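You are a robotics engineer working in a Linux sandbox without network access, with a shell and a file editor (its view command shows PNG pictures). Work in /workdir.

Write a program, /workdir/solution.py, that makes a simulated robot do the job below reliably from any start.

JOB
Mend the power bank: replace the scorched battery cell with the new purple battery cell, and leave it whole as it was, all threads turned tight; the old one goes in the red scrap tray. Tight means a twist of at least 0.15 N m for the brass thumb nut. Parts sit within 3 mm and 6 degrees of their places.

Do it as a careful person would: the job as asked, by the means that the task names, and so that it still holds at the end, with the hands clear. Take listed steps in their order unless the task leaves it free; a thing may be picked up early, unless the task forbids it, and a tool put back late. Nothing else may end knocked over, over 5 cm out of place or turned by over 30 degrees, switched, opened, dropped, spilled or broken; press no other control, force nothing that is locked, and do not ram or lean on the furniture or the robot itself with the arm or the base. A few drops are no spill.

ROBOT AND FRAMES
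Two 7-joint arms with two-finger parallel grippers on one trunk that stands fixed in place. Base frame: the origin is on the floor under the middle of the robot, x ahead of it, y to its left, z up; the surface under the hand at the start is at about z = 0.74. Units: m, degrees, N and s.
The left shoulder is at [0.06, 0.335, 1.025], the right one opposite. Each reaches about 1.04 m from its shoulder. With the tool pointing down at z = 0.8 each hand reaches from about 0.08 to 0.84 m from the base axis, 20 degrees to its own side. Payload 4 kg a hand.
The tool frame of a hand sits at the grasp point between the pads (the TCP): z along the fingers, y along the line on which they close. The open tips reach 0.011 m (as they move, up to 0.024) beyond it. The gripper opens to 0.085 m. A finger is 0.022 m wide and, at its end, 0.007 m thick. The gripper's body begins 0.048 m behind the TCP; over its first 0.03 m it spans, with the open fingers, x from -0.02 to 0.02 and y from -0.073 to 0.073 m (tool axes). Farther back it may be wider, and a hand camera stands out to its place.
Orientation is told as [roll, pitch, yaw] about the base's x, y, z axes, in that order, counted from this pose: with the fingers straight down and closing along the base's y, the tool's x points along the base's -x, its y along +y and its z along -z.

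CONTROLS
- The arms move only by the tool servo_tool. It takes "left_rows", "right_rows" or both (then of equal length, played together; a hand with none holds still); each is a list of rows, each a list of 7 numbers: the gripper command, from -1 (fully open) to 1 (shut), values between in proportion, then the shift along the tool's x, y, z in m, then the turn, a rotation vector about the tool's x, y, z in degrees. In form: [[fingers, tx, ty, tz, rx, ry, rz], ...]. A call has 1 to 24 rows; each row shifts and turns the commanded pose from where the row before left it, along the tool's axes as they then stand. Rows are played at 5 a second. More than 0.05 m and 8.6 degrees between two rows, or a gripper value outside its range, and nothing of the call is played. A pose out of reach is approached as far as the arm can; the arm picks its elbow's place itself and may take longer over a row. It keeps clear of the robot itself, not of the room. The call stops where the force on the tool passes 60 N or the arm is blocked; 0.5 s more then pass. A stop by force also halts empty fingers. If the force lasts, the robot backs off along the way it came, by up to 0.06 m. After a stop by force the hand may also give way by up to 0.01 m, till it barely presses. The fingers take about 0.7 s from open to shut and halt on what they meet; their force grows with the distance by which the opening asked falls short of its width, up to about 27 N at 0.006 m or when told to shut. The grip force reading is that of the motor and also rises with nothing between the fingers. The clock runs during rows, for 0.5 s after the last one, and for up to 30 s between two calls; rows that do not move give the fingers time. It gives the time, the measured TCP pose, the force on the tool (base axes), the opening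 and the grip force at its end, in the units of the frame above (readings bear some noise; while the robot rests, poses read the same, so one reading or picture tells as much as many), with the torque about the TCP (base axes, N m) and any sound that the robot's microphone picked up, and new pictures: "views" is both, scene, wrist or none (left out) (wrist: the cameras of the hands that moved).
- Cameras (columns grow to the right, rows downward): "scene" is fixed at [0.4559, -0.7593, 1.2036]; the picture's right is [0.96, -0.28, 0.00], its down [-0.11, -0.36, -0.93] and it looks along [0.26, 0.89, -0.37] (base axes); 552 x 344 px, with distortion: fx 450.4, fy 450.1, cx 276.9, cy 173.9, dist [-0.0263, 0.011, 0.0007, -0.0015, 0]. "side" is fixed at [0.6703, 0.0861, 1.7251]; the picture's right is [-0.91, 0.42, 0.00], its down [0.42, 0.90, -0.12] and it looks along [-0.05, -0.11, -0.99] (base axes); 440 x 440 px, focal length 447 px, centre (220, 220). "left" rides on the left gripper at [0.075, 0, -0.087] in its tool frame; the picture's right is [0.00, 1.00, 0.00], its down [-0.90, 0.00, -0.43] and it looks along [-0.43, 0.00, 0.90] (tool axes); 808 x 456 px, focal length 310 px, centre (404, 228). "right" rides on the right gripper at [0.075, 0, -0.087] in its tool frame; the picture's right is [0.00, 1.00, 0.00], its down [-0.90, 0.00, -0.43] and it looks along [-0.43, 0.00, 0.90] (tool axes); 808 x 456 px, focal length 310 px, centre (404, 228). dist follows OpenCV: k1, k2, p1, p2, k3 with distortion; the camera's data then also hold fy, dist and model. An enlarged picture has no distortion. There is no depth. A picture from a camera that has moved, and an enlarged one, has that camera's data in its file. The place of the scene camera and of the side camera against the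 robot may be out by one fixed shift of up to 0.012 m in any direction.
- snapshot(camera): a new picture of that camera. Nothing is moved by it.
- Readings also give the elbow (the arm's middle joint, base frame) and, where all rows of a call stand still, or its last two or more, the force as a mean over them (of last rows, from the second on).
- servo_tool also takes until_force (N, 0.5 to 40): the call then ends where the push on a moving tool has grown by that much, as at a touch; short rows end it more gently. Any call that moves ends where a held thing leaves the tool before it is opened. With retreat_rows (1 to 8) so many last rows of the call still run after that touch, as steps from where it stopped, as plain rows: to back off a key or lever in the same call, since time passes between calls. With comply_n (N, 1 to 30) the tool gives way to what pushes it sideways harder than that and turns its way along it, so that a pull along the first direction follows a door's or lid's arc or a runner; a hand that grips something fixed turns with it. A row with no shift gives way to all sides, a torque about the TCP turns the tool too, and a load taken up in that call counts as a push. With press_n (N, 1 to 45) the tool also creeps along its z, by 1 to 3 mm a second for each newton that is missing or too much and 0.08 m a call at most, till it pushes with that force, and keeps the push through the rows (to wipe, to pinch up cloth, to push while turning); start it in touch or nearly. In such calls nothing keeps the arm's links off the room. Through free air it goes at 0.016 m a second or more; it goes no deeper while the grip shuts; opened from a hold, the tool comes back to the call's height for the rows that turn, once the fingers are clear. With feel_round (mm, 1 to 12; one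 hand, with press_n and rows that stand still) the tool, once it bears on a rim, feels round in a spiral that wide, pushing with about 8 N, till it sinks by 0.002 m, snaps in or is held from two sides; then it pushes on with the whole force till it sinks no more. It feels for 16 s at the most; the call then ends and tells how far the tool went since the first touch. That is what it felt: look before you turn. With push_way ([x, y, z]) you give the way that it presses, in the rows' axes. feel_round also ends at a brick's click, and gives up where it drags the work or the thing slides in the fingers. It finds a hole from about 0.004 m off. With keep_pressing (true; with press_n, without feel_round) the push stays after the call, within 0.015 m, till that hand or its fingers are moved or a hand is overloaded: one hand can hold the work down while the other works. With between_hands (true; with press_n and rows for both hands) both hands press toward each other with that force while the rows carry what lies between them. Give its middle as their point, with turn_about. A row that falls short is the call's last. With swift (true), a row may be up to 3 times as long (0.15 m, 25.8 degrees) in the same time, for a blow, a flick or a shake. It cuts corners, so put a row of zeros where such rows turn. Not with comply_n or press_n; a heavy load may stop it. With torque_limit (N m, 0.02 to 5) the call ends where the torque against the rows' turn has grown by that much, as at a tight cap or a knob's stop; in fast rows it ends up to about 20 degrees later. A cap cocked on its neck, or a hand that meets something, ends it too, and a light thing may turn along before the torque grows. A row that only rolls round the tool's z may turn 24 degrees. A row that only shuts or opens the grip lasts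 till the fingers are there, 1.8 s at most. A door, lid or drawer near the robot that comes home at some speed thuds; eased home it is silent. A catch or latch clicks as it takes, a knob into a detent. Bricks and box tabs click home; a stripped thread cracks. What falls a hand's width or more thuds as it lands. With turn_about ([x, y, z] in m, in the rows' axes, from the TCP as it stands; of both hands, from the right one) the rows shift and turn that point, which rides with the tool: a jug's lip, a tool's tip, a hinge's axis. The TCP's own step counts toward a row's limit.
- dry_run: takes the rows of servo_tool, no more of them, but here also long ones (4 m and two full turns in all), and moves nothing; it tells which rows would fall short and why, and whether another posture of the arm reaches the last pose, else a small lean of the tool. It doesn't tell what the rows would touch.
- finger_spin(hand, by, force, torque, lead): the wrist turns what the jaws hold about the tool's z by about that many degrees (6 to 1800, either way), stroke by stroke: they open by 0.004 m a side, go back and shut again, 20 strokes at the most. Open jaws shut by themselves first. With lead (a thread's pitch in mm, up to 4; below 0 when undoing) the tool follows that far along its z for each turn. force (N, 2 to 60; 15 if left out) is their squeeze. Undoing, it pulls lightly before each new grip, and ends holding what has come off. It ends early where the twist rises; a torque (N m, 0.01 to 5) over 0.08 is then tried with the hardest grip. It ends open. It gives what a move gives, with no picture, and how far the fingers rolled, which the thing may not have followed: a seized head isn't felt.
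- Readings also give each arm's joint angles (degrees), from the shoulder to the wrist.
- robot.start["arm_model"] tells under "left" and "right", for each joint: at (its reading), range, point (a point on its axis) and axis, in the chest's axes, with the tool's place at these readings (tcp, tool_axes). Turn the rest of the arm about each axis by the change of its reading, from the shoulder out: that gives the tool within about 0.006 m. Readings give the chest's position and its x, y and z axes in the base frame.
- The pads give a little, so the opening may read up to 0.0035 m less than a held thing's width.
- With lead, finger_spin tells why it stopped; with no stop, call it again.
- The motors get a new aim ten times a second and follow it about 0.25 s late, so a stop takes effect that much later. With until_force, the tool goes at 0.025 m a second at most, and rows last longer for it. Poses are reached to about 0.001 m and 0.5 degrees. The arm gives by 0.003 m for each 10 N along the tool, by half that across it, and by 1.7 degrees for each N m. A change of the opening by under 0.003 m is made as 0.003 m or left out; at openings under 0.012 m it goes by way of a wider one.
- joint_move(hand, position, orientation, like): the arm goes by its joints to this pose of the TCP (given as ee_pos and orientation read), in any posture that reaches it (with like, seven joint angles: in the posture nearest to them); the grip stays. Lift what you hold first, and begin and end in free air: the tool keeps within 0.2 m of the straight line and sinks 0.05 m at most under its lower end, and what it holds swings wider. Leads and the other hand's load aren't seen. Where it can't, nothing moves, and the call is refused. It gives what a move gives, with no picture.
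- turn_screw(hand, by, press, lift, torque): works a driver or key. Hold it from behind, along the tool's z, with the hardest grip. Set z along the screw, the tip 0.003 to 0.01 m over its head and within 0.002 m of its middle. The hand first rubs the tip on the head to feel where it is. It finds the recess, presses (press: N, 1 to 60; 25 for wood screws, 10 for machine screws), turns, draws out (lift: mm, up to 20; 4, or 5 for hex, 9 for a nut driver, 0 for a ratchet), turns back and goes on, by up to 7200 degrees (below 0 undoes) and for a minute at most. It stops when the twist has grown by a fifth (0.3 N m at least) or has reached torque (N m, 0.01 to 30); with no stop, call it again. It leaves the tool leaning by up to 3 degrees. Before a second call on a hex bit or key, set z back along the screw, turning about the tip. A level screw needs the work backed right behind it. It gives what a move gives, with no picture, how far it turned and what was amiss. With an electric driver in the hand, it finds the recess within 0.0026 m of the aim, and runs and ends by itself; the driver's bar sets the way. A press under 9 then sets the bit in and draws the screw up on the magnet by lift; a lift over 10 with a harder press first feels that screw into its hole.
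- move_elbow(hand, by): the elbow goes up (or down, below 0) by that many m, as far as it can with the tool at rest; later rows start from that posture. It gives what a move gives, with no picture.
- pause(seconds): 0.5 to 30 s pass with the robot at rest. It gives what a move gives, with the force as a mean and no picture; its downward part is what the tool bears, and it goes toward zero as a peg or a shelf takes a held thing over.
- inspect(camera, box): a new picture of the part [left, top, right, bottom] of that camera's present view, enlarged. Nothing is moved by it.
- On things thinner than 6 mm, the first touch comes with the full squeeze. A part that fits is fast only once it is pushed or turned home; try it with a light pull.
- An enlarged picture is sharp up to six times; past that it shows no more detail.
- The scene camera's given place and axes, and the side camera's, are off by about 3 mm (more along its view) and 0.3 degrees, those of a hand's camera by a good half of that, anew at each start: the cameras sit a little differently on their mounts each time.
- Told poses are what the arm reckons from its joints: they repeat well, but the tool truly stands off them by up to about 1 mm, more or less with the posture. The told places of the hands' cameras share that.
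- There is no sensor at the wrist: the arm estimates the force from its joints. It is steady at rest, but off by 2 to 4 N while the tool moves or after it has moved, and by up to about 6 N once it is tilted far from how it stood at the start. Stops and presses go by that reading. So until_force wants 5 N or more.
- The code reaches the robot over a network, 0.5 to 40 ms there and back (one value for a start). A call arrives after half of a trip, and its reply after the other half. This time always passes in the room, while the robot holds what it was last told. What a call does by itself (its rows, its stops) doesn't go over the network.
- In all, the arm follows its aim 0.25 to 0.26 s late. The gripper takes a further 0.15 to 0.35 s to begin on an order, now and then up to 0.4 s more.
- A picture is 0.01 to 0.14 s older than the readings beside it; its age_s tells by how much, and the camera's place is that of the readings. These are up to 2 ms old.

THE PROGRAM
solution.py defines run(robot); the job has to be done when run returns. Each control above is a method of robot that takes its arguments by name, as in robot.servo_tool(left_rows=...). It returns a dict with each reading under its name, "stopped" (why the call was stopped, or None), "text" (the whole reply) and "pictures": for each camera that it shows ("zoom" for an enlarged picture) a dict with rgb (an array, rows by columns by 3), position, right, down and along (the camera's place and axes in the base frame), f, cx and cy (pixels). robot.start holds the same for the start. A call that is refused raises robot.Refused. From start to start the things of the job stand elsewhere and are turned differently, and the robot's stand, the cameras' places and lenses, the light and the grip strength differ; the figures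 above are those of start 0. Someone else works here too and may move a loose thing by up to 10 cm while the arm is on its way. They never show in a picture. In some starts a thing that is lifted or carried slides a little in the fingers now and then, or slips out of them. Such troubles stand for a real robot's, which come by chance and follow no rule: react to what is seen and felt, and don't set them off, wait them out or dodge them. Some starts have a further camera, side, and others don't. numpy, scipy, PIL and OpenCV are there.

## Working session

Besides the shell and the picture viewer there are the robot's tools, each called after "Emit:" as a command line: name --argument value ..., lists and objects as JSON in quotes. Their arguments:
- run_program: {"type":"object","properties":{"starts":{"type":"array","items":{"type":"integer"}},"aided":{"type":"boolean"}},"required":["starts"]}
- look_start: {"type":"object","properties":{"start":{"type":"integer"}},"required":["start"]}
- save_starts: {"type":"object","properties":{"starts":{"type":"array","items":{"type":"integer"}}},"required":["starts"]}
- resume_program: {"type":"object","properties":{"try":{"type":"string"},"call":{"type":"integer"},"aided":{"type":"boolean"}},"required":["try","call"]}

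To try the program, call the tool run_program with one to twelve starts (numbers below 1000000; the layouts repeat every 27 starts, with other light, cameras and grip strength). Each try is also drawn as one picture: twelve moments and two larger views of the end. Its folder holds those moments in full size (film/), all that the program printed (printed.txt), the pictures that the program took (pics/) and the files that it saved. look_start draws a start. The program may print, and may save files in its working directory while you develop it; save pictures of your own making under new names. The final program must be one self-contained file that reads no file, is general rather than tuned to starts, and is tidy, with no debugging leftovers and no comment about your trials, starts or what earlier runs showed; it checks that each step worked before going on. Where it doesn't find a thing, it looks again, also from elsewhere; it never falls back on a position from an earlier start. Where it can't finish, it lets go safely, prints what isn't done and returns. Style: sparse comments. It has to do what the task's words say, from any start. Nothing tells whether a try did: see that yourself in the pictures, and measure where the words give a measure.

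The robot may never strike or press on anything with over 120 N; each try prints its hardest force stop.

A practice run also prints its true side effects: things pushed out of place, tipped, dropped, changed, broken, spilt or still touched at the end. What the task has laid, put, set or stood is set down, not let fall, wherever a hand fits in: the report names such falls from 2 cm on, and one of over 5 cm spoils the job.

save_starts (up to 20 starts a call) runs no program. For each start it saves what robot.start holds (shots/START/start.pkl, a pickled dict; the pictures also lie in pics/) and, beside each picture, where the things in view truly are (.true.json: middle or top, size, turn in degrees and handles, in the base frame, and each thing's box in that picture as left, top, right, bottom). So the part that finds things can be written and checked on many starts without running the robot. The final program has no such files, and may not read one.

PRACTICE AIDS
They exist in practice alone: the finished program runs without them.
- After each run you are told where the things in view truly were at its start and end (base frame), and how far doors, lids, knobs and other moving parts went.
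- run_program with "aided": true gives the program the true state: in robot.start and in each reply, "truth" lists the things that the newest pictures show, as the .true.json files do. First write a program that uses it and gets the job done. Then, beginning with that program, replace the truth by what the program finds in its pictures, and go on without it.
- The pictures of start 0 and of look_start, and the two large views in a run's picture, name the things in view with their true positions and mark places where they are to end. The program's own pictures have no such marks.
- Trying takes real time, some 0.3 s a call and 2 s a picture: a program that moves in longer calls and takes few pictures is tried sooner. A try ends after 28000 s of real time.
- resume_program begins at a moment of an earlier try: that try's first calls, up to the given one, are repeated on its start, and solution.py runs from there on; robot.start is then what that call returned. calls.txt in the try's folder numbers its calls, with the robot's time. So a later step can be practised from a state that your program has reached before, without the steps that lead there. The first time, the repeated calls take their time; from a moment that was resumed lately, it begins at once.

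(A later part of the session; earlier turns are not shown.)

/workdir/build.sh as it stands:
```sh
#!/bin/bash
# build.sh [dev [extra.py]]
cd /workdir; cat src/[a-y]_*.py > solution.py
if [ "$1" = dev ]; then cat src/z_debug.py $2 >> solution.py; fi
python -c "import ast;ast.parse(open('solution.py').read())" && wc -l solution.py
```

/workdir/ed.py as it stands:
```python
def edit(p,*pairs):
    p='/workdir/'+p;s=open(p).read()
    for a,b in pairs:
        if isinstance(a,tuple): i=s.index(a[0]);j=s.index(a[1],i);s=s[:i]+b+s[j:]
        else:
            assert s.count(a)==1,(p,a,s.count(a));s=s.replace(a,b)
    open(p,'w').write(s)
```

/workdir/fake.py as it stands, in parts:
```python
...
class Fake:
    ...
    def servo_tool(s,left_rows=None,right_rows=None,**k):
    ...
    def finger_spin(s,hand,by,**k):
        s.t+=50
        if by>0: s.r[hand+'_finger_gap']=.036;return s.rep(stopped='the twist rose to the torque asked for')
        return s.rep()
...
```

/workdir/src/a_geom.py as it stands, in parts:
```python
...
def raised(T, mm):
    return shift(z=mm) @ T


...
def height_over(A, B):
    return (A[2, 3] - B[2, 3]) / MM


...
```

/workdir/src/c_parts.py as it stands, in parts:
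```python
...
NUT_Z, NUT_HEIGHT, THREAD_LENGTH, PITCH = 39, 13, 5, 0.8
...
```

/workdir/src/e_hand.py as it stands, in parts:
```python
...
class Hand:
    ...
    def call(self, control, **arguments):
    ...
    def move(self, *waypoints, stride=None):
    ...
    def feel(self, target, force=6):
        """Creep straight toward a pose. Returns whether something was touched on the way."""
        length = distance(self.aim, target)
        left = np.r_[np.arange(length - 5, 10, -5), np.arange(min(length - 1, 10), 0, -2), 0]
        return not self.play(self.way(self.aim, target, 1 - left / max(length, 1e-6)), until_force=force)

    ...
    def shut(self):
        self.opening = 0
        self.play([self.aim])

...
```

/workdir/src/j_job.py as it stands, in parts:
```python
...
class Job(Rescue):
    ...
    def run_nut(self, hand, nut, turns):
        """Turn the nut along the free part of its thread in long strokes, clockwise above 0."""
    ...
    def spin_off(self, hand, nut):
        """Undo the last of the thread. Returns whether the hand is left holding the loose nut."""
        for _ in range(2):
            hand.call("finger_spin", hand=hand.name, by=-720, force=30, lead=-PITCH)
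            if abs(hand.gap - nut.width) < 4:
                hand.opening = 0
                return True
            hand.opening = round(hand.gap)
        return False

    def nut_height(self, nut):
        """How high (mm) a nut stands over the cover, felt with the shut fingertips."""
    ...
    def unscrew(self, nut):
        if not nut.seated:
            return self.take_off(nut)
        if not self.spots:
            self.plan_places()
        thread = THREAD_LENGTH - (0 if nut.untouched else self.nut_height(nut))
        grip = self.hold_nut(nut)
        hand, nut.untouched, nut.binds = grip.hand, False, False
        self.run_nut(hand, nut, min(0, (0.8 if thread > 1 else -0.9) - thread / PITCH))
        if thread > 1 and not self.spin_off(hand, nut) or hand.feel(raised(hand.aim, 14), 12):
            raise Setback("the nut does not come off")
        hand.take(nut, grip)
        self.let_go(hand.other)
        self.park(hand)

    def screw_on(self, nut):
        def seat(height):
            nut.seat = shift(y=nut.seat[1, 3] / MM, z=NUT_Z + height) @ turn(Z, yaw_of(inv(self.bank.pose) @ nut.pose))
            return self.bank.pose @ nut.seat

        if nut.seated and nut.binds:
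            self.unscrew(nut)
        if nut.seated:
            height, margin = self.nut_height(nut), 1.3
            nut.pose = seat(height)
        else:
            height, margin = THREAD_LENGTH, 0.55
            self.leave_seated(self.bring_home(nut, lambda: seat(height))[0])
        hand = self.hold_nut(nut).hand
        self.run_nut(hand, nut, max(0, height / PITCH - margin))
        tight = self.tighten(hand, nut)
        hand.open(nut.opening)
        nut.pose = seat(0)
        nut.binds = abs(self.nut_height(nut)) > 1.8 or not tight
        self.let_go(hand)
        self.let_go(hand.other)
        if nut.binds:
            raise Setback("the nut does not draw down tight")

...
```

View /workdir/runs/043_start162/film.png

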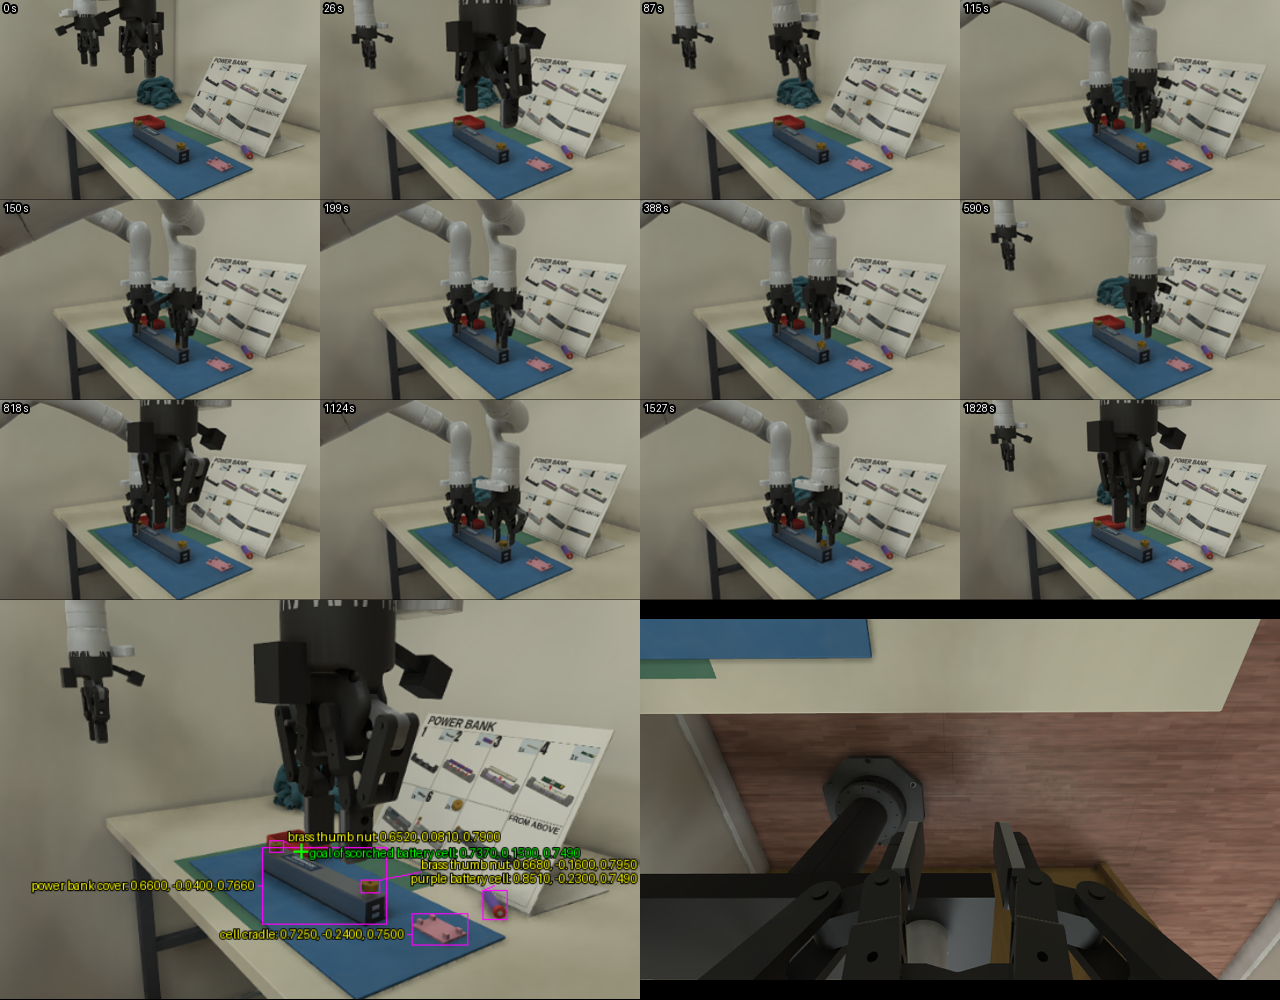

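```bash
cd /workdir && cat src/z_debug.py; ls; grep -h "finger_spin" runs/040_start15[0-4]/printed.txt | cut -c1-500 | head -12
```

```text
# ================================================================ DEV ONLY
import warnings as _w; _w.simplefilter('ignore')
import pickle as _pickle, time as _time, traceback as _tb
np.set_printoptions(precision=2, suppress=True, linewidth=220)
_LOG = open("log.txt", "w")
_S = dict(t=0, calls=0, pics=0, truth=[], job=None, fits=[], rec=0)
def _log(*a): print(f"[{_S['calls']:4d} {_S['t']:6.1f}]", *a, file=_LOG, flush=True)
def _sh(T): return np.r_[T[:3, 3] * 1000, Rotation.from_matrix(T[:3, :3]).as_euler("xyz", degrees=True)].round(2)
def _name(shape):
    j = _S["job"]
    for t in [j.mat, j.bank, j.tray, j.cradle, *j.parts]:
        if t.shape.rods is shape.rods: return t.name
    return "?"
_call0 = Hand.call
def _call(self, control, **kw):
    _S["calls"] += 1
    read = self.read
    def spy(reply):
        _S["t"] = reply["time"]
        if True:
            n = self.name
            _log("  ", n[0].upper(), control[:6], len(kw.get(n + "_rows", [])), {k: v for k, v in kw.items() if k in ("until_force", "by")} or "",
                 np.array(reply[n + "_ee_pos"]) * 1000, reply[n + "_orientation"], "F", reply[n + "_force"], *(("Tz", reply[n + "_wrist_torque"][2]) if control in ("finger_spin", "pause") or (len(kw.get(n + "_rows", [])) == 1 and abs(kw[n + "_rows"][0][6]) > 5) else ()), *(("grip", reply[n + "_grasp_force"]) if control == "finger_spin" else ()), "gap", round(reply[n + "_finger_gap"] * 1000, 1),
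                 "q7", reply[n + "_joint angles"][6], "ey", round(reply[n + "_elbow"][1], 2), (reply["stopped"] or "")[:160].replace("the force on the tool changed by as much as was asked", "TOUCH").split("TOUCH")[0] + ("TOUCH" if "as much as was asked" in (reply["stopped"] or "") else ""),
                 reply.get("sound") or "", reply.get("fingers rolled") or "", "OOR" if "out of reach" in reply["text"] else "")
            extra = [l for l in reply["text"].split("\n") if not l.startswith(("left_", "right_", "time", "chest", "stopped", "fingers rolled", "strokes", "truth", "left joints allow", "right joints allow"))]
            if extra: _log("      text:", " | ".join(extra)[:400])
        read(reply)
    self.read = spy
    try: return _call0(self, control, **kw)
    finally: del self.read
Hand.call = _call
_look0 = Hand.look
def _look(self, *a, **k):
    v = _look0(self, *a, **k); v.index = _S["pics"]; v.truth = _S["truth"]; return v
Hand.look = _look
_KEY = {"mat": "blue work mat", "bank": "power bank", "tray": "red scrap tray", "cradle": "cell cradle", "cover": "power bank cover", "retainer": "cell retainer",
        "board": "charge board", "nut": "brass thumb nut", "scorched cell": "scorched battery cell", "new cell": "purple battery cell"}
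_fit0 = fit
def fit(shape, T, views, play, swing, slack, others=(), taken=()):
    t0 = _time.process_time()
    R, score = _fit0(shape, T, views, play, swing, slack, others, taken)
    name, tr = _name(shape), ""
    if name != "?":
        low, high = shape.bounds(); c = apply(R, (low + high) / 2)
        ts = [t for t in views[0].truth if t["name"] == _KEY[name]]
        if ts:
            t = min(ts, key=lambda t: np.linalg.norm(t["centre"] - c))
            tr = f"ERR {((c - t['centre']) * 1000).round(1)} yaw {(yaw_of(R) - t['yaw']) % 180 - 90:.1f} tilt {t.get('tilt')}"
    if name != "?" or score > 0.8: _log(f"fit#{len(_S['fits'])}", name, "pic", [v.index for v in views], "play", play, f"score {score:.2f}", _sh(R), "moved", _sh(inv(T) @ R), tr, f"{_time.process_time() - t0:.1f}s")
    pack = lambda things: [(_name(s), s.solids, P) for s, P in things]
    _S["fits"].append(dict(name=name, on=[p.name for p in (_S["job"].retainer, _S["job"].board) if p.seated] if name == "bank" else [], T0=T, T=R, score=score, play=play, swing=swing, slack=slack, others=pack(others), taken=taken, filled=_S["job"].filled,
                           views=[(v.index, v.camera, pack(v.blockers)) for v in views]))
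    _pickle.dump(_S["fits"], open("fits.pkl", "wb"))
    return R, score
def _trace(cls, *names):
    for n in names:
        def make(n, f):
            def g(self, *a, **k):
                _log(">>", n, *[x.name for x in a if hasattr(x, "name")])
                t0 = _time.process_time()
                try: r = f(self, *a, **k)
                except (Setback, Failed) as e:
                    _log("!!", n, e); raise
                if n == "choose_grip" and r[1] is not None: _log("   grip", round(r[0], 1), r[1].hand.name, _sh(r[1].tool), r[1].opening)
                if n == "plan_places": _log("   spots", {p.name: _sh(s[0])[[0, 1, 5]] for p, s in self.spots.items()}, f"{_time.process_time() - t0:.1f}s")
                if n in ("looks_seated", "press_cell", "lower", "tighten", "feel_in", "nut_height"): _log("   ->", n, round(float(r), 2))
                if n == "stud_offset": _log("   ->", n, _sh(r)[:2])
                if n == "check_hold": _log("   held", _sh(inv(a[0].held)), "nominal", _sh(a[0].grip.tool))
                if n == "take_bearings": _log("   place", _sh(r[0]), "error", _sh(inv(r[0]) @ r[1] @ r[0]))
                return r
            return g
        setattr(cls, n, make(n, getattr(cls, n)))
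_trace(Job, "get_ready", "review", "recover", "unscrew", "screw_on", "take_off", "put_on", "find_scorched_cell", "press_bank", "pull_cell", "scrap_cell", "load_cell",
       "choose_grip", "close_on", "set_down", "plan_places", "park", "take_bearings", "check_hold", "bring_home", "looks_seated", "locate", "set_right", "make_room", "lay", "turn_over", "shut_round", "press_cell", "stud_offset", "tighten", "nut_height", "find", "stand_back")
_trace(Hand, "feel_in", "lower", "calibrate")
_init0 = Job.__init__
def _init(self, robot):
    _init0(self, robot); _S["job"] = self
Job.__init__ = _init
_run0 = run
class _Spy:
    def __init__(s, r): s._r = r
    def __getattr__(s, n):
        f = getattr(s._r, n)
        if n not in ("snapshot", "inspect"): return f
        def g(**k):
            reply = f(**k); _S["calls"] += 1; _S["pics"] += 1; _S["truth"] = reply.get("truth") or []
            return reply
        return g
def run(robot):
    try: _run0(_Spy(robot))
    except Exception:
        _log(_tb.format_exc()); print("CRASH", _tb.format_exc()[-300:])
    import resource; _log("PEAK MB", resource.getrusage(resource.RUSAGE_SELF).ru_maxrss // 1024)
bb.py
build.sh
dev.py
dev_old.py
e1.py
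e2.py
e3.py
ed.py
f.sh
fake.py
falls.py
lg.sh
lib0.py
lib1.py
loc.py
m1.py
m2.py
m3.py
m4.py
m5.py
m6.py
m7.py
m8.py
m9.py
mont.py
mounts.pkl
old
pics
probe.sh
refit_all.py
runs
rv.py
shots
sm.sh
solution.py
src
st.py
start0
stop1.py
summ.py
t1.py
tl.py
tw.py
v1.py
v2.py
x_arm.py
x_drop.py
x_slip.py
```

```bash
cd /workdir && grep -h -A1 " finger " runs/040_start15[0-4]/log.txt | cut -c1-420 | head -40; cat probe.sh
```

```text
[  77  225.7]    R finger 0 {'by': -720} [604.8 -11.  816.8] [-0.3, 0.1, 29.4] F [-1.8, -2.0, -3.8] Tz -0.14 grip 44.6 gap 24.9 q7 170.2 it has come off its thread and is still held  -370.0 
[  78  227.4]    R servo_ 6 {'until_force': 12} [604.8 -10.9 831.3] [-0.3, 0.1, 29.5] F [-1.1, -1.0, -2.2] gap 24.9 q7 170.4    
--
[ 138  363.9]    L finger 0 {'by': -720} [604.9 231.3 816.1] [0.1, 0.0, -0.1] F [1.0, -0.6, -0.2] Tz -0.06 grip 43.5 gap 24.9 q7 -161.6 it has come off its thread and is still held  -200.0 
[ 139  365.6]    L servo_ 6 {'until_force': 12} [605.2 231.3 830.1] [0.1, 0.0, -0.1] F [0.7, -0.5, 0.6] gap 24.9 q7 -162.2    
--
[  74  215.3]    R finger 0 {'by': -720} [ 604.9 -211.9  817.1] [0.3, -0.2, 29.7] F [-0.4, -0.2, 0.1] Tz -0.15 grip 33.5 gap 24.8 q7 170.9 it has come off its thread and is still held  -370.0 
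[  75  217.1]    R servo_ 6 {'until_force': 12} [ 604.9 -211.7  831.8] [0.3, -0.3, 29.7] F [0.2, 0.6, 0.2] gap 24.8 q7 171.5    
--
[ 132  369.4]    L finger 0 {'by': -720} [604.5  31.3 817.4] [0.0, 0.0, -30.0] F [0.8, -0.7, -0.7] Tz -0.04 grip 33.8 gap 24.8 q7 -166.2 it has come off its thread and is still held  -350.0 
[ 133  371.1]    L servo_ 6 {'until_force': 12} [604.3  31.5 830.9] [0.0, 0.0, -30.0] F [0.6, -1.0, -1.2] gap 24.8 q7 -166.4    
--
[  69  208.0]    R finger 0 {'by': -720} [ 606.1 -210.9  817.4] [-0.5, -0.1, 30.2] F [0.5, -0.5, -0.5] Tz 0.06 grip 32.6 gap 24.3 q7 170.8 it has come off its thread and is still held  -370.0 
[  70  209.7]    R servo_ 6 {'until_force': 12} [ 605.9 -211.1  831.5] [-0.5, -0.1, 30.2] F [-0.4, -0.4, -0.4] gap 24.3 q7 171.3    
--
[ 128  363.2]    L finger 0 {'by': -720} [604.2  30.2 816.7] [-0.2, 0.0, -29.7] F [0.6, 1.5, -1.3] Tz 0.04 grip 33.3 gap 24.8 q7 -169.4 it has come off its thread and is still held  -350.0 
[ 129  364.9]    L servo_ 6 {'until_force': 12} [604.4  30.9 831.1] [-0.2, 0.0, -29.7] F [0.6, 2.0, -1.1] gap 24.8 q7 -169.5    
--
[  74  202.4]    R finger 0 {'by': -720} [554.5 -60.6 815.8] [-0.2, 0.2, 40.3] F [-1.3, -1.5, -1.1] Tz -0.07 grip 34.8 gap 25.0 q7 171.9 it has come off its thread and is still held  -200.0 
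[  75  204.2]    R servo_ 6 {'until_force': 12} [554.6 -60.7 830.4] [-0.2, 0.2, 40.3] F [-2.5, -1.8, -1.4] gap 25.0 q7 168.6    
--
[ 135  359.4]    L finger 0 {'by': -720} [553.5 179.9 816.2] [0.0, -0.3, 0.2] F [1.2, 1.9, 0.5] Tz -0.15 grip 35.1 gap 25.0 q7 -167.0 it has come off its thread and is still held  -380.0 
[ 136  361.2]    L servo_ 6 {'until_force': 12} [553.9 180.  830.6] [0.0, -0.4, 0.2] F [2.1, 0.6, -1.2] gap 25.0 q7 -167.7    
--
[  71  215.9]    R finger 0 {'by': -720} [ 654.9 -211.3  817. ] [0.2, -0.4, 10.3] F [-1.0, 0.0, -1.4] Tz 0.23 grip 43.9 gap 24.8 q7 167.2 it has come off its thread and is still held  -350.0 
[  72  217.6]    R servo_ 6 {'until_force': 12} [ 654.7 -211.3  831.9] [0.2, -0.4, 10.3] F [0.1, -1.0, -1.2] gap 24.8 q7 167.5    
--
[ 128  372.7]    L finger 0 {'by': -720} [654.7  30.8 816.8] [0.1, -0.2, -40.1] F [3.1, 1.2, 0.2] Tz -0.05 grip 44.1 gap 24.8 q7 -161.1 it has come off its thread and is still held  -340.0 
[ 129  374.4]    L servo_ 6 {'until_force': 12} [654.5  30.8 831.4] [0.1, -0.2, -40.1] F [3.5, -2.2, 0.4] gap 24.8 q7 -161.2    
#!/bin/bash
# probe.sh extra.py : dev build that can be resumed (no start pictures needed)
cd /workdir; ./build.sh dev $1
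python - <<'P'
s=open('/workdir/solution.py').read()
s=s.replace('''        picture = robot.start["pictures"][name]\n''','''        picture = robot.snapshot(camera=name)["pictures"][name]; robot.start.setdefault("pictures", {})[name] = picture\n''')
open('/workdir/solution.py','w').write(s)
P
```

```bash
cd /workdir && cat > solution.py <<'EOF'
import numpy as np
def run(robot):
    def show(tag, r):
        print(tag, r["time"], np.round(np.array(r["right_ee_pos"])*1000,1), r["right_orientation"], "F", r["right_force"], "T", r["right_wrist_torque"], "gap", r["right_finger_gap"], r["right_grasp_force"], "| L", np.round(np.array(r["left_ee_pos"])*1000,1), r["left_force"], r["stopped"], r.get("fingers rolled"), r.get("sound"))
    show("start", robot.start)
    r = robot.finger_spin(hand="right", by=-720, force=30, lead=-0.8); show("spin", r)
    print([l for l in r["text"].split("\n") if not l.startswith(("left_", "right_", "chest", "truth"))])
    robot.inspect(camera="right", box=[324, 215, 484, 305])
    r = robot.servo_tool(right_rows=[[1,0,0,0,0,0,0]]); show("shut", r)
    for i in range(7):
        r = robot.servo_tool(right_rows=[[1,0,0,-0.0015,0,0,0],[1,0,0,0,0,0,0],[1,0,0,0,0,0,0]]); show("up", r)
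        if r["right_force"][2] < -15: break
    r = robot.inspect(camera="right", box=[324, 215, 484, 305])
    print([(t["name"], t["centre"]) for t in r.get("truth", []) if "nut" in t["name"] or "cover" in t["name"]])
EOF
```

```text
(no output)
```

Emit:
resume_program --try "043_start162" --call 76 --aided true

```text
start 162: the program ran to its end; ended at 276 s after 11 calls; force stops 0; side effects: pb lid is still touched; pb nut b is still touched; picture: runs/044_start162/film.png
truly, at the start (base frame, m): power bank cover middle [0.655, -0.04, 0.766], turned -90.0 degrees; purple battery cell middle [0.851, -0.23, 0.749], turned -125.0 degrees; brass thumb nut middle [0.655, 0.081, 0.79], turned -90.0 degrees; brass thumb nut middle [0.655, -0.161, 0.79], turned -90.0 degrees; red scrap tray inside top [0.737, 0.15, 0.749], turned -90.0 degrees; red scrap tray middle [0.737, 0.15, 0.758], turned -90.0 degrees; power bank middle [0.655, -0.04, 0.77], turned -90.0 degrees; cell cradle middle [0.725, -0.24, 0.75], turned -90.0 degrees; blue work mat middle [0.665, -0.04, 0.742], turned -90.0 degrees
truly, at the end (base frame, m): power bank cover middle [0.654, -0.041, 0.766], turned -90.0 degrees; purple battery cell middle [0.851, -0.23, 0.749], turned -125.0 degrees; brass thumb nut middle [0.654, 0.08, 0.79], turned -90.0 degrees; brass thumb nut middle [0.655, -0.162, 0.805], turned 78.0 degrees; red scrap tray inside top [0.737, 0.15, 0.749], turned -90.0 degrees; power bank middle [0.654, -0.041, 0.77], turned -90.0 degrees; blue work mat middle [0.665, -0.04, 0.742], turned -90.0 degrees; cell cradle middle [0.725, -0.24, 0.75], turned -90.0 degrees; red scrap tray middle [0.737, 0.15, 0.758], turned -90.0 degrees; power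 bank leaflet middle [0.986, -0.076, 0.873], turned -95.0 degrees
start 204.1 [ 653.9 -161.8  811.5] [-0.2, -0.2, -160.4] F [-0.7, 2.1, 0.6] T [0.05, 0.12, -0.14] gap 0.0248 34.0 | L [654.6  45.1 787.1] [-1.3, -1.3, 3.6] None None None
spin 266.7 [ 654.9 -162.1  811.8] [0.1, -0.5, 19.4] F [0.2, 0.9, 0.6] T [-0.09, 0.0, -0.1] gap 0.0376 0.2 | L [654.4  45.1 787.1] [-2.4, -0.7, 1.3] None -541.0 None
['time: 266.7', 'fingers rolled: -541.0', 'strokes: 7']
shut 268.1 [ 654.9 -162.   811.9] [0.1, -0.5, 19.4] F [0.1, 1.2, 0.9] T [-0.11, 0.02, -0.11] gap 0.0248 33.8 | L [654.4  45.2 787.1] [-2.2, -0.8, 1.3] None None None
up 269.2 [ 654.8 -162.   811.9] [0.1, -0.5, 19.4] F [0.3, 1.4, -1.1] T [-0.12, 0.02, -0.12] gap 0.0248 33.4 | L [654.4  45.2 787.1] [-2.5, -1.2, 1.3] None None None
up 270.4 [ 655.2 -162.1  815.1] [0.1, -0.5, 19.4] F [-1.0, 0.3, 0.1] T [0.04, -0.14, -0.11] gap 0.0248 34.2 | L [654.3  45.2 787.1] [-2.0, -0.9, 0.7] None None None
up 271.5 [ 654.9 -162.2  816.8] [0.1, -0.5, 19.4] F [-0.7, -0.3, 0.4] T [0.15, -0.2, -0.06] gap 0.0248 33.9 | L [654.3  45.2 787.1] [-2.6, -0.4, 1.2] None None None
up 272.6 [ 655.1 -162.1  817.7] [0.1, -0.5, 19.4] F [-0.2, -0.4, 0.3] T [0.14, -0.06, 0.02] gap 0.0248 33.4 | L [654.3  45.2 787.1] [-2.1, -0.8, 0.7] None None None
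up 273.8 [ 655.2 -162.4  819.6] [0.1, -0.5, 19.4] F [0.0, 0.1, 0.3] T [0.02, -0.02, -0.08] gap 0.0248 34.2 | L [654.3  45.2 787.1] [-2.1, -0.8, 0.6] None None None
up 274.9 [ 655.  -162.3  821.3] [0.1, -0.5, 19.4] F [-0.3, 0.1, 0.1] T [0.04, -0.01, -0.18] gap 0.0248 33.8 | L [654.3  45.2 787.1] [-2.6, -0.5, 1.3] None None None
up 276.1 [ 655.2 -162.2  822.2] [0.1, -0.5, 19.4] F [-0.4, 0.2, 0.5] T [0.04, -0.09, -0.21] gap 0.0248 34.0 | L [654.3  45.2 787.1] [-2.4, -0.4, 0.6] None None None
[('power bank cover', [0.654, -0.041, 0.766]), ('brass thumb nut', [0.654, 0.08, 0.79]), ('brass thumb nut', [0.655, -0.162, 0.805])]
```

```bash
cd /workdir && grep -h "\-> nut_height" runs/04[02]_*/log.txt runs/03[789]_*/log.txt | awk '{print $NF}' | sort -n | tr '\n' ' '; cat > solution.py <<'EOF'
import numpy as np
def run(robot):
    def show(tag, r):
        print(tag, r["time"], np.round(np.array(r["right_ee_pos"])*1000,1), "F", r["right_force"], "gap", r["right_finger_gap"], "| L", np.round(np.array(r["left_ee_pos"])*1000,1), r["left_orientation"], r["left_force"], r["left_wrist_torque"], r["stopped"], r.get("sound"))
    def truth():
        r = robot.snapshot(camera="right")
        print([(t["name"], t["centre"], t.get("tilt")) for t in r.get("truth", []) if "nut" in t["name"] or "cover" in t["name"]])
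    show("start", robot.start)
    for k in range(2):
        show("pause", robot.pause(seconds=1))
        for i in range(3):
            r = robot.servo_tool(right_rows=[[1,0,0,-0.0025,0,0,0]]*2, until_force=12); show("up", r)
            show("pause", robot.pause(seconds=1))
        truth()
        r = robot.servo_tool(right_rows=[[1,0,0,0.003,0,0,0]]*5); show("down", r)
        truth()
EOF
```

```text
-1.04 -0.94 -0.94 -0.94 -0.84 -0.84 -0.74 -0.74 -0.64 -0.64 -0.64 -0.64 -0.64 -0.64 -0.54 -0.54 -0.54 -0.54 -0.44 -0.44 -0.44 -0.44 -0.44 -0.44 -0.34 -0.34 -0.34 -0.34 -0.34 -0.34 -0.34 -0.34 -0.34 -0.34 -0.24 -0.24 -0.24 -0.24 -0.24 -0.24 -0.14 -0.14 -0.14 -0.14 -0.04 -0.04 0.06 0.16 0.16 0.26 0.26 0.26 0.26 0.36 0.46 0.56 0.66 1.26 4.06 4.06 4.36 4.46 4.56 4.76 
```

Emit:
resume_program --try "043_start162" --call 76 --aided true

```text
start 162: the program ran to its end; ended at 225 s after 20 calls; force stops 0; side effects: pb lid is still touched; pb nut b is still touched; picture: runs/045_start162/film.png
truly, at the start (base frame, m): power bank cover middle [0.655, -0.04, 0.766], turned -90.0 degrees; purple battery cell middle [0.851, -0.23, 0.749], turned -125.0 degrees; brass thumb nut middle [0.655, 0.081, 0.79], turned -90.0 degrees; brass thumb nut middle [0.655, -0.161, 0.79], turned -90.0 degrees; red scrap tray inside top [0.737, 0.15, 0.749], turned -90.0 degrees; red scrap tray middle [0.737, 0.15, 0.758], turned -90.0 degrees; power bank middle [0.655, -0.04, 0.77], turned -90.0 degrees; cell cradle middle [0.725, -0.24, 0.75], turned -90.0 degrees; blue work mat middle [0.665, -0.04, 0.742], turned -90.0 degrees
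truly, at the end (base frame, m): power bank cover middle [0.654, -0.042, 0.767], turned -90.0 degrees; purple battery cell middle [0.851, -0.23, 0.749], turned -125.0 degrees; brass thumb nut middle [0.654, 0.079, 0.79], turned -90.0 degrees; brass thumb nut middle [0.655, -0.163, 0.795], turned 76.0 degrees; power bank middle [0.655, -0.042, 0.77], turned -90.0 degrees; blue work mat middle [0.665, -0.04, 0.742], turned -90.0 degrees; cell cradle middle [0.725, -0.24, 0.75], turned -90.0 degrees; red scrap tray middle [0.737, 0.15, 0.758], turned -90.0 degrees; power bank leaflet middle [0.986, -0.076, 0.873], turned -95.0 degrees
0.2, -5.7, -90.1] [-1.9, 0.7, 7.3] [-0.38, -0.08, 0.02] None None
pause 210.5 [ 654.  -161.9  818.6] F [-1.1, 2.4, -6.9] gap 0.0248 | L [654.6  44.5 788.1] [0.2, -5.8, -90.1] [-1.3, 0.2, 6.1] [-0.4, -0.02, 0.02] None None
up 211.5 [ 653.9 -160.9  822.9] F [-0.5, 2.4, -7.0] gap 0.0248 | L [654.6  44.6 788.8] [0.2, -5.8, -90.1] [-2.0, 0.4, 7.2] [-0.38, 0.0, 0.02] None None
pause 213.0 [ 654.  -161.2  823.1] F [-0.6, 2.0, -6.8] gap 0.0248 | L [654.6  44.3 788.9] [0.2, -5.8, -90.1] [-1.8, 0.0, 7.2] [-0.37, 0.02, 0.03] None None
[('power bank cover', [0.654, -0.042, 0.773], 3), ('brass thumb nut', [0.655, 0.08, 0.791], 3), ('brass thumb nut', [0.654, -0.162, 0.806], 3)]
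down 214.6 [ 654.7 -163.8  811.5] F [0.3, -2.4, -0.4] gap 0.0248 | L [654.4  43.2 786.9] [0.3, -4.5, -90.1] [1.2, -3.6, 2.9] [0.46, 0.13, 0.11] None None
[('power bank cover', [0.655, -0.043, 0.767], 0), ('brass thumb nut', [0.654, 0.078, 0.79], 0), ('brass thumb nut', [0.655, -0.164, 0.795], 0)]
pause 216.2 [ 654.5 -163.   811.4] F [0.9, -2.5, 0.2] gap 0.0248 | L [654.2  43.8 786.9] [0.2, -4.5, -90.1] [0.4, -2.6, 3.4] [0.45, 0.15, 0.06] None None
up 217.1 [ 654.  -161.9  814.3] F [0.1, -1.6, -3.2] gap 0.0248 | L [654.2  44.6 787.2] [0.2, -5.1, -90.2] [-0.8, -1.4, 4.3] [0.13, 0.07, -0.01] None None
pause 218.7 [ 654.2 -161.6  814.5] F [-0.1, -0.1, -3.9] gap 0.0248 | L [654.3  44.9 787.2] [0.1, -5.1, -90.2] [-0.9, -1.0, 4.7] [0.09, 0.08, -0.02] None None
up 219.6 [ 653.8 -160.9  817.9] F [1.0, 1.5, -7.2] gap 0.0248 | L [654.2  45.3 787.8] [0.1, -5.7, -90.2] [-1.6, 0.5, 6.2] [-0.3, 0.05, -0.06] None None
pause 221.1 [ 653.9 -161.2  818.4] F [0.6, 1.4, -6.7] gap 0.0248 | L [654.3  44.9 787.9] [0.1, -5.7, -90.2] [-1.2, -0.1, 5.6] [-0.29, 0.03, -0.06] None None
up 222.1 [ 654.  -161.1  822.9] F [0.2, 2.4, -7.5] gap 0.0248 | L [654.5  45.  788.8] [0.1, -5.8, -90.2] [-1.8, -0.2, 6.5] [-0.29, 0.03, -0.04] None None
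pause 223.6 [ 654.  -161.4  823.1] F [0.1, 2.0, -7.3] gap 0.0248 | L [654.5  44.7 788.8] [0.1, -5.8, -90.2] [-1.6, -0.5, 6.5] [-0.28, 0.05, -0.03] None None
[('power bank cover', [0.654, -0.042, 0.773], 3), ('brass thumb nut', [0.655, 0.08, 0.791], 3), ('brass thumb nut', [0.654, -0.162, 0.806], 3)]
down 225.2 [ 654.5 -163.4  811.2] F [0.1, -2.9, 0.9] gap 0.0248 | L [654.3  43.6 786.6] [0.2, -4.5, -90.1] [-1.1, -2.5, 2.1] [0.31, -0.18, 0.2] None None
[('power bank cover', [0.654, -0.042, 0.767], 0), ('brass thumb nut', [0.654, 0.079, 0.79], 0), ('brass thumb nut', [0.655, -0.163, 0.795], 0)]
```

```bash
cd /workdir && grep -h " finger " runs/0[234]*/log.txt | grep -v "come off" | grep "by': -720" | cut -c1-200 | head; python - <<'EOF'
from ed import edit
edit('src/j_job.py',
('''        """Undo the last of the thread. Returns whether the hand is left holding the loose nut."""
        for _ in range(2):
            hand.call("finger_spin", hand=hand.name, by=-720, force=30, lead=-PITCH)
            if abs(hand.gap - nut.width) < 4:
                hand.opening = 0
                return True
            hand.opening = round(hand.gap)
        return False
''', '''        """Undo the last of the thread, and keep hold of the nut."""
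        for _ in range(2):
            hand.call("finger_spin", hand=hand.name, by=-720, force=30, lead=-PITCH)
            if abs(hand.gap - nut.width) < 4:
                break
        hand.shut()

    def comes_off(self, hand):
        """Lift the gripped nut. One that is still on its thread takes the bank and the steadying hand up with it."""
        def steadying_pose():
            hand.other.call("pause", seconds=0.5)
            return hand.other.pose

        start, before = hand.aim, steadying_pose()
        if not hand.feel(raised(start, 14), 12) and height_over(steadying_pose(), before) < 0.7:
            return True
        hand.move(start, stride=3)
        return False
'''),
('''        self.run_nut(hand, nut, min(0, (0.8 if thread > 1 else -0.9) - thread / PITCH))
        if thread > 1 and not self.spin_off(hand, nut) or hand.feel(raised(hand.aim, 14), 12):
''', '''        if thread > 2:
            self.run_nut(hand, nut, 0.8 - thread / PITCH)
            self.spin_off(hand, nut)
        else:
            self.run_nut(hand, nut, -0.8 - max(0, thread) / PITCH)
        if not self.comes_off(hand):
'''),
("abs(self.nut_height(nut)) > 1.8", "self.nut_height(nut) > 1.8"))
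EOF
grep -n "pause\|def finger_spin" fake.py; cat x_slip.py; cat sm.sh lg.sh
```

```text
[ 729 1281.7]    L finger 0 {'by': -720} [552.8  80.6 813.8] [-0.1, 0.3, -8.9] F [0.8, -1.0, -1.5] Tz -0.15 grip 0.0 gap 36.7 q7 -163.0   -711.0 
[ 730 1352.5]    L finger 0 {'by': -720} [553.   80.7 816.3] [-0.8, 0.1, -9.4] F [-0.6, -1.3, -1.8] Tz -0.19 grip 0.1 gap 35.9 q7 -166.8   -720.0 
[ 731 1422.7]    L finger 0 {'by': -720} [552.   81.  818.9] [-0.2, -0.3, -9.5] F [-0.9, -1.0, 0.1] Tz -0.14 grip 0.1 gap 35.9 q7 -168.4   -720.0 
[1018 1899.3]    L finger 0 {'by': -720} [552.6  80.2 814.1] [0.0, -0.2, -8.5] F [0.3, -1.4, 0.8] Tz -0.07 grip 0.2 gap 36.7 q7 -163.5   -711.0 
[1019 1969.5]    L finger 0 {'by': -720} [552.2  80.1 816.8] [0.1, -0.4, -8.1] F [1.3, 0.1, 1.7] Tz -0.16 grip 0.1 gap 35.9 q7 -168.5   -720.0 
[1020 2039.7]    L finger 0 {'by': -720} [552.2  80.1 818.9] [0.9, -0.2, -8.5] F [0.0, -0.8, 0.4] Tz -0.17 grip 0.1 gap 35.9 q7 -170.2   -720.0 
38:    def finger_spin(s,hand,by,**k):


# ================================================================ SLIP HARNESS (whole job with drops)
_H = dict(rng=None, busy=0, plan={})
def _truth_of(part):
    ts = [t for t in _S["truth"] if t["name"] == _KEY[part.name]]
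    c = apply(part.pose, part.shape.middle())
    return min(ts, key=lambda t: np.linalg.norm(t["centre"] - c), default=None), c
def _drop(job, hand, mode):
    part, rng = hand.load, _H["rng"]; _H["busy"] += 1
    try:
        small = part.span < 80
        flip = np.eye(4)
        if mode == "over":
            T = hand.aim
            job.park(hand)
            grip = job.choose_grip(part, [g for g in job.fallen_grips(part) if abs(g.tool[0, 1]) > 0.7 and (part is job.board or abs(g.tool[1, 3]) > 0.015)])[1]
            job.start_afresh()
            hand = grip.hand; hand.open(grip.opening)
            job.travel(hand, part.pose @ grip.tool @ shift(z=-HOVER))
            hand.take(part, job.shut_round(part, grip))
            hand = job.turn_over(hand)
            flip = shift(z=part.core[1] + part.core[2]) @ turn(Y, 180)
            hand.take(part, hand.grip._replace(tool=inv(flip) @ hand.grip.tool)); part.pose = hand.pose @ hand.held
        B = job.bank.pose; now = inv(B) @ part.pose
        x = rng.choice((-1, 1)) * (rng.uniform(18, 40) if part is job.cover else rng.uniform(10, 34))
        y = np.clip(now[1, 3] / MM, -115, 115) * rng.uniform(0.6, 1.1) + rng.uniform(-15, 15) if small else rng.uniform(-40, 40)
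        yaw = rng.uniform(-10, 10) + (yaw_of(now) if small else 180 * round(yaw_of(now) / 180))
        tool = B @ shift(x, y) @ turn(Z, yaw) @ inv(hand.held)
        if mode == "tilt":
            axis = (np.cos(a := rng.uniform(0, 6.28)) * X + np.sin(a) * Y) if small else Y * np.sign(x)
            tool = pose(tool[:3, 3], turn(axis, rng.uniform(12, 30))[:3, :3] @ tool[:3, :3])
        tool = at_least(tool, job.passing_height(hand, tool, tool) + rng.uniform(0, 0.008))
        if not hand.can_work_at(tool): tool = hand.aim
        job.travel(hand, tool)
        hand.open(min(85, hand.grip.opening + 14)); part.astray = True; part.pose = part.pose @ inv(flip)
        hand.play([hand.aim] * 5)
        _log("DROP", part.name, mode, _sh(inv(B) @ part.pose))
    finally: _H["busy"] -= 1
    raise Setback(f"harness dropped the {part.name} ({mode})")
def _inject(name, phase):
    f = getattr(Job, name)
    def g(self, hand, *a, **k):
        mode = None if _H["busy"] else _H["plan"].pop((hand.load, phase), None)
        if mode: _drop(self, hand, mode)
        return f(self, hand, *a, **k)
    setattr(Job, name, g)
_inject("set_down", "off"); _inject("check_hold", "on")
_rec0, _loc0 = Job.recover, Job.locate
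def _rec(self):
    _H["busy"] += 1
    try: _rec0(self)
    finally: _H["busy"] -= 1
def _loc(self, part):
    ok = _loc0(self, part); t, c = _truth_of(part)
    _log("LOCATED", part.name, ok, "seated" * bool(part.seated), _sh(inv(self.bank.pose) @ part.pose), f"tilt {tilt_of(part.pose):.0f}", t and f"true {t.get('tilt')} err {np.linalg.norm(c - t['centre']) * 1000:.0f}")
    return ok
Job.recover, Job.locate = _rec, _loc
_judge0 = Job.judge
def _judge(self, part, T, views):
    r = _judge0(self, part, T, views); _log("   judge", [v.index for v in views], _sh(r[0]), f"{r[1]:.2f} {r[2]:.2f}"); return r
Job.judge = _judge
_init1 = Job.__init__
def _init2(self, robot):
    _init1(self, robot)
    rng = _H["rng"] = np.random.default_rng(int(abs(sum(robot.start["left_ee_pos"]) + 7 * sum(robot.start["right_ee_pos"])) * 1e5))
    for part in self.parts:
        if rng.uniform() < (0.4 if part in self.cells else 0.7):
            phase = "off" if part is self.old_cell else "on" if part is self.new_cell else rng.choice(("off", "off", "on"))
            modes = ("level", "tilt", "over") if part in (self.board, self.cover) else ("level", "tilt")
            _H["plan"][part, str(phase)] = str(rng.choice(modes))
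    _log("PLAN", [(p.name, ph, m) for (p, ph), m in _H["plan"].items()])
Job.__init__ = _init2
_places0 = Job.places
def _places(self, part, *a, **k):
    global LEDGE_COST
    far = self.bank.pose[0, 3] > 0.69
    if far: _H["plan"].clear()
    chosen = (self.cover, self.retainer, self.board, self.retainer)[int(abs(sum(self.robot.start["left_ee_pos"])) * 1e4) % 4]
    LEDGE_COST = -30 if part is chosen and not far else 38
    return _places0(self, part, *a, **k)
Job.places = _places
#!/bin/bash
# sm.sh RUNPREFIX : one-line summaries
for d in /workdir/runs/$1*; do echo == $(basename $d); grep -E '!!|-> (lower|looks_seated|tighten|feel_in)|>> (put_on|load_cell|screw_on|take_off|scrap)|Traceback' $d/log.txt | sed -E 's/^\[ *[0-9]+ +[0-9.]+\] *//' | grep -vE '^!! (bring_home|close_on|set_down|park|take_bear|check_hold|pull_cell|press_bank)' | tr '\n' ';' | sed 's/-> lower /L/g; s/-> looks_seated /off/g; s/>> //g; s/-> //g; s/take_off /-/g; s/put_on /+/g'; echo; done
#!/bin/bash
# lg.sh run from-pattern n
awk -v p="$2" 'f||$0~p{f=1;print}' /workdir/runs/$1/log.txt | head -n $3 | sed -E 's/ +/ /g; s/\[ /[/g; s/ \]/]/g; s/stopped in row ([0-9]+) \((left|right) hand\):/r\1/; s/ play [0-9]+//; s/ [0-9.]+s$//; s/servo_ //' | cut -c1-${4:-200}
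```

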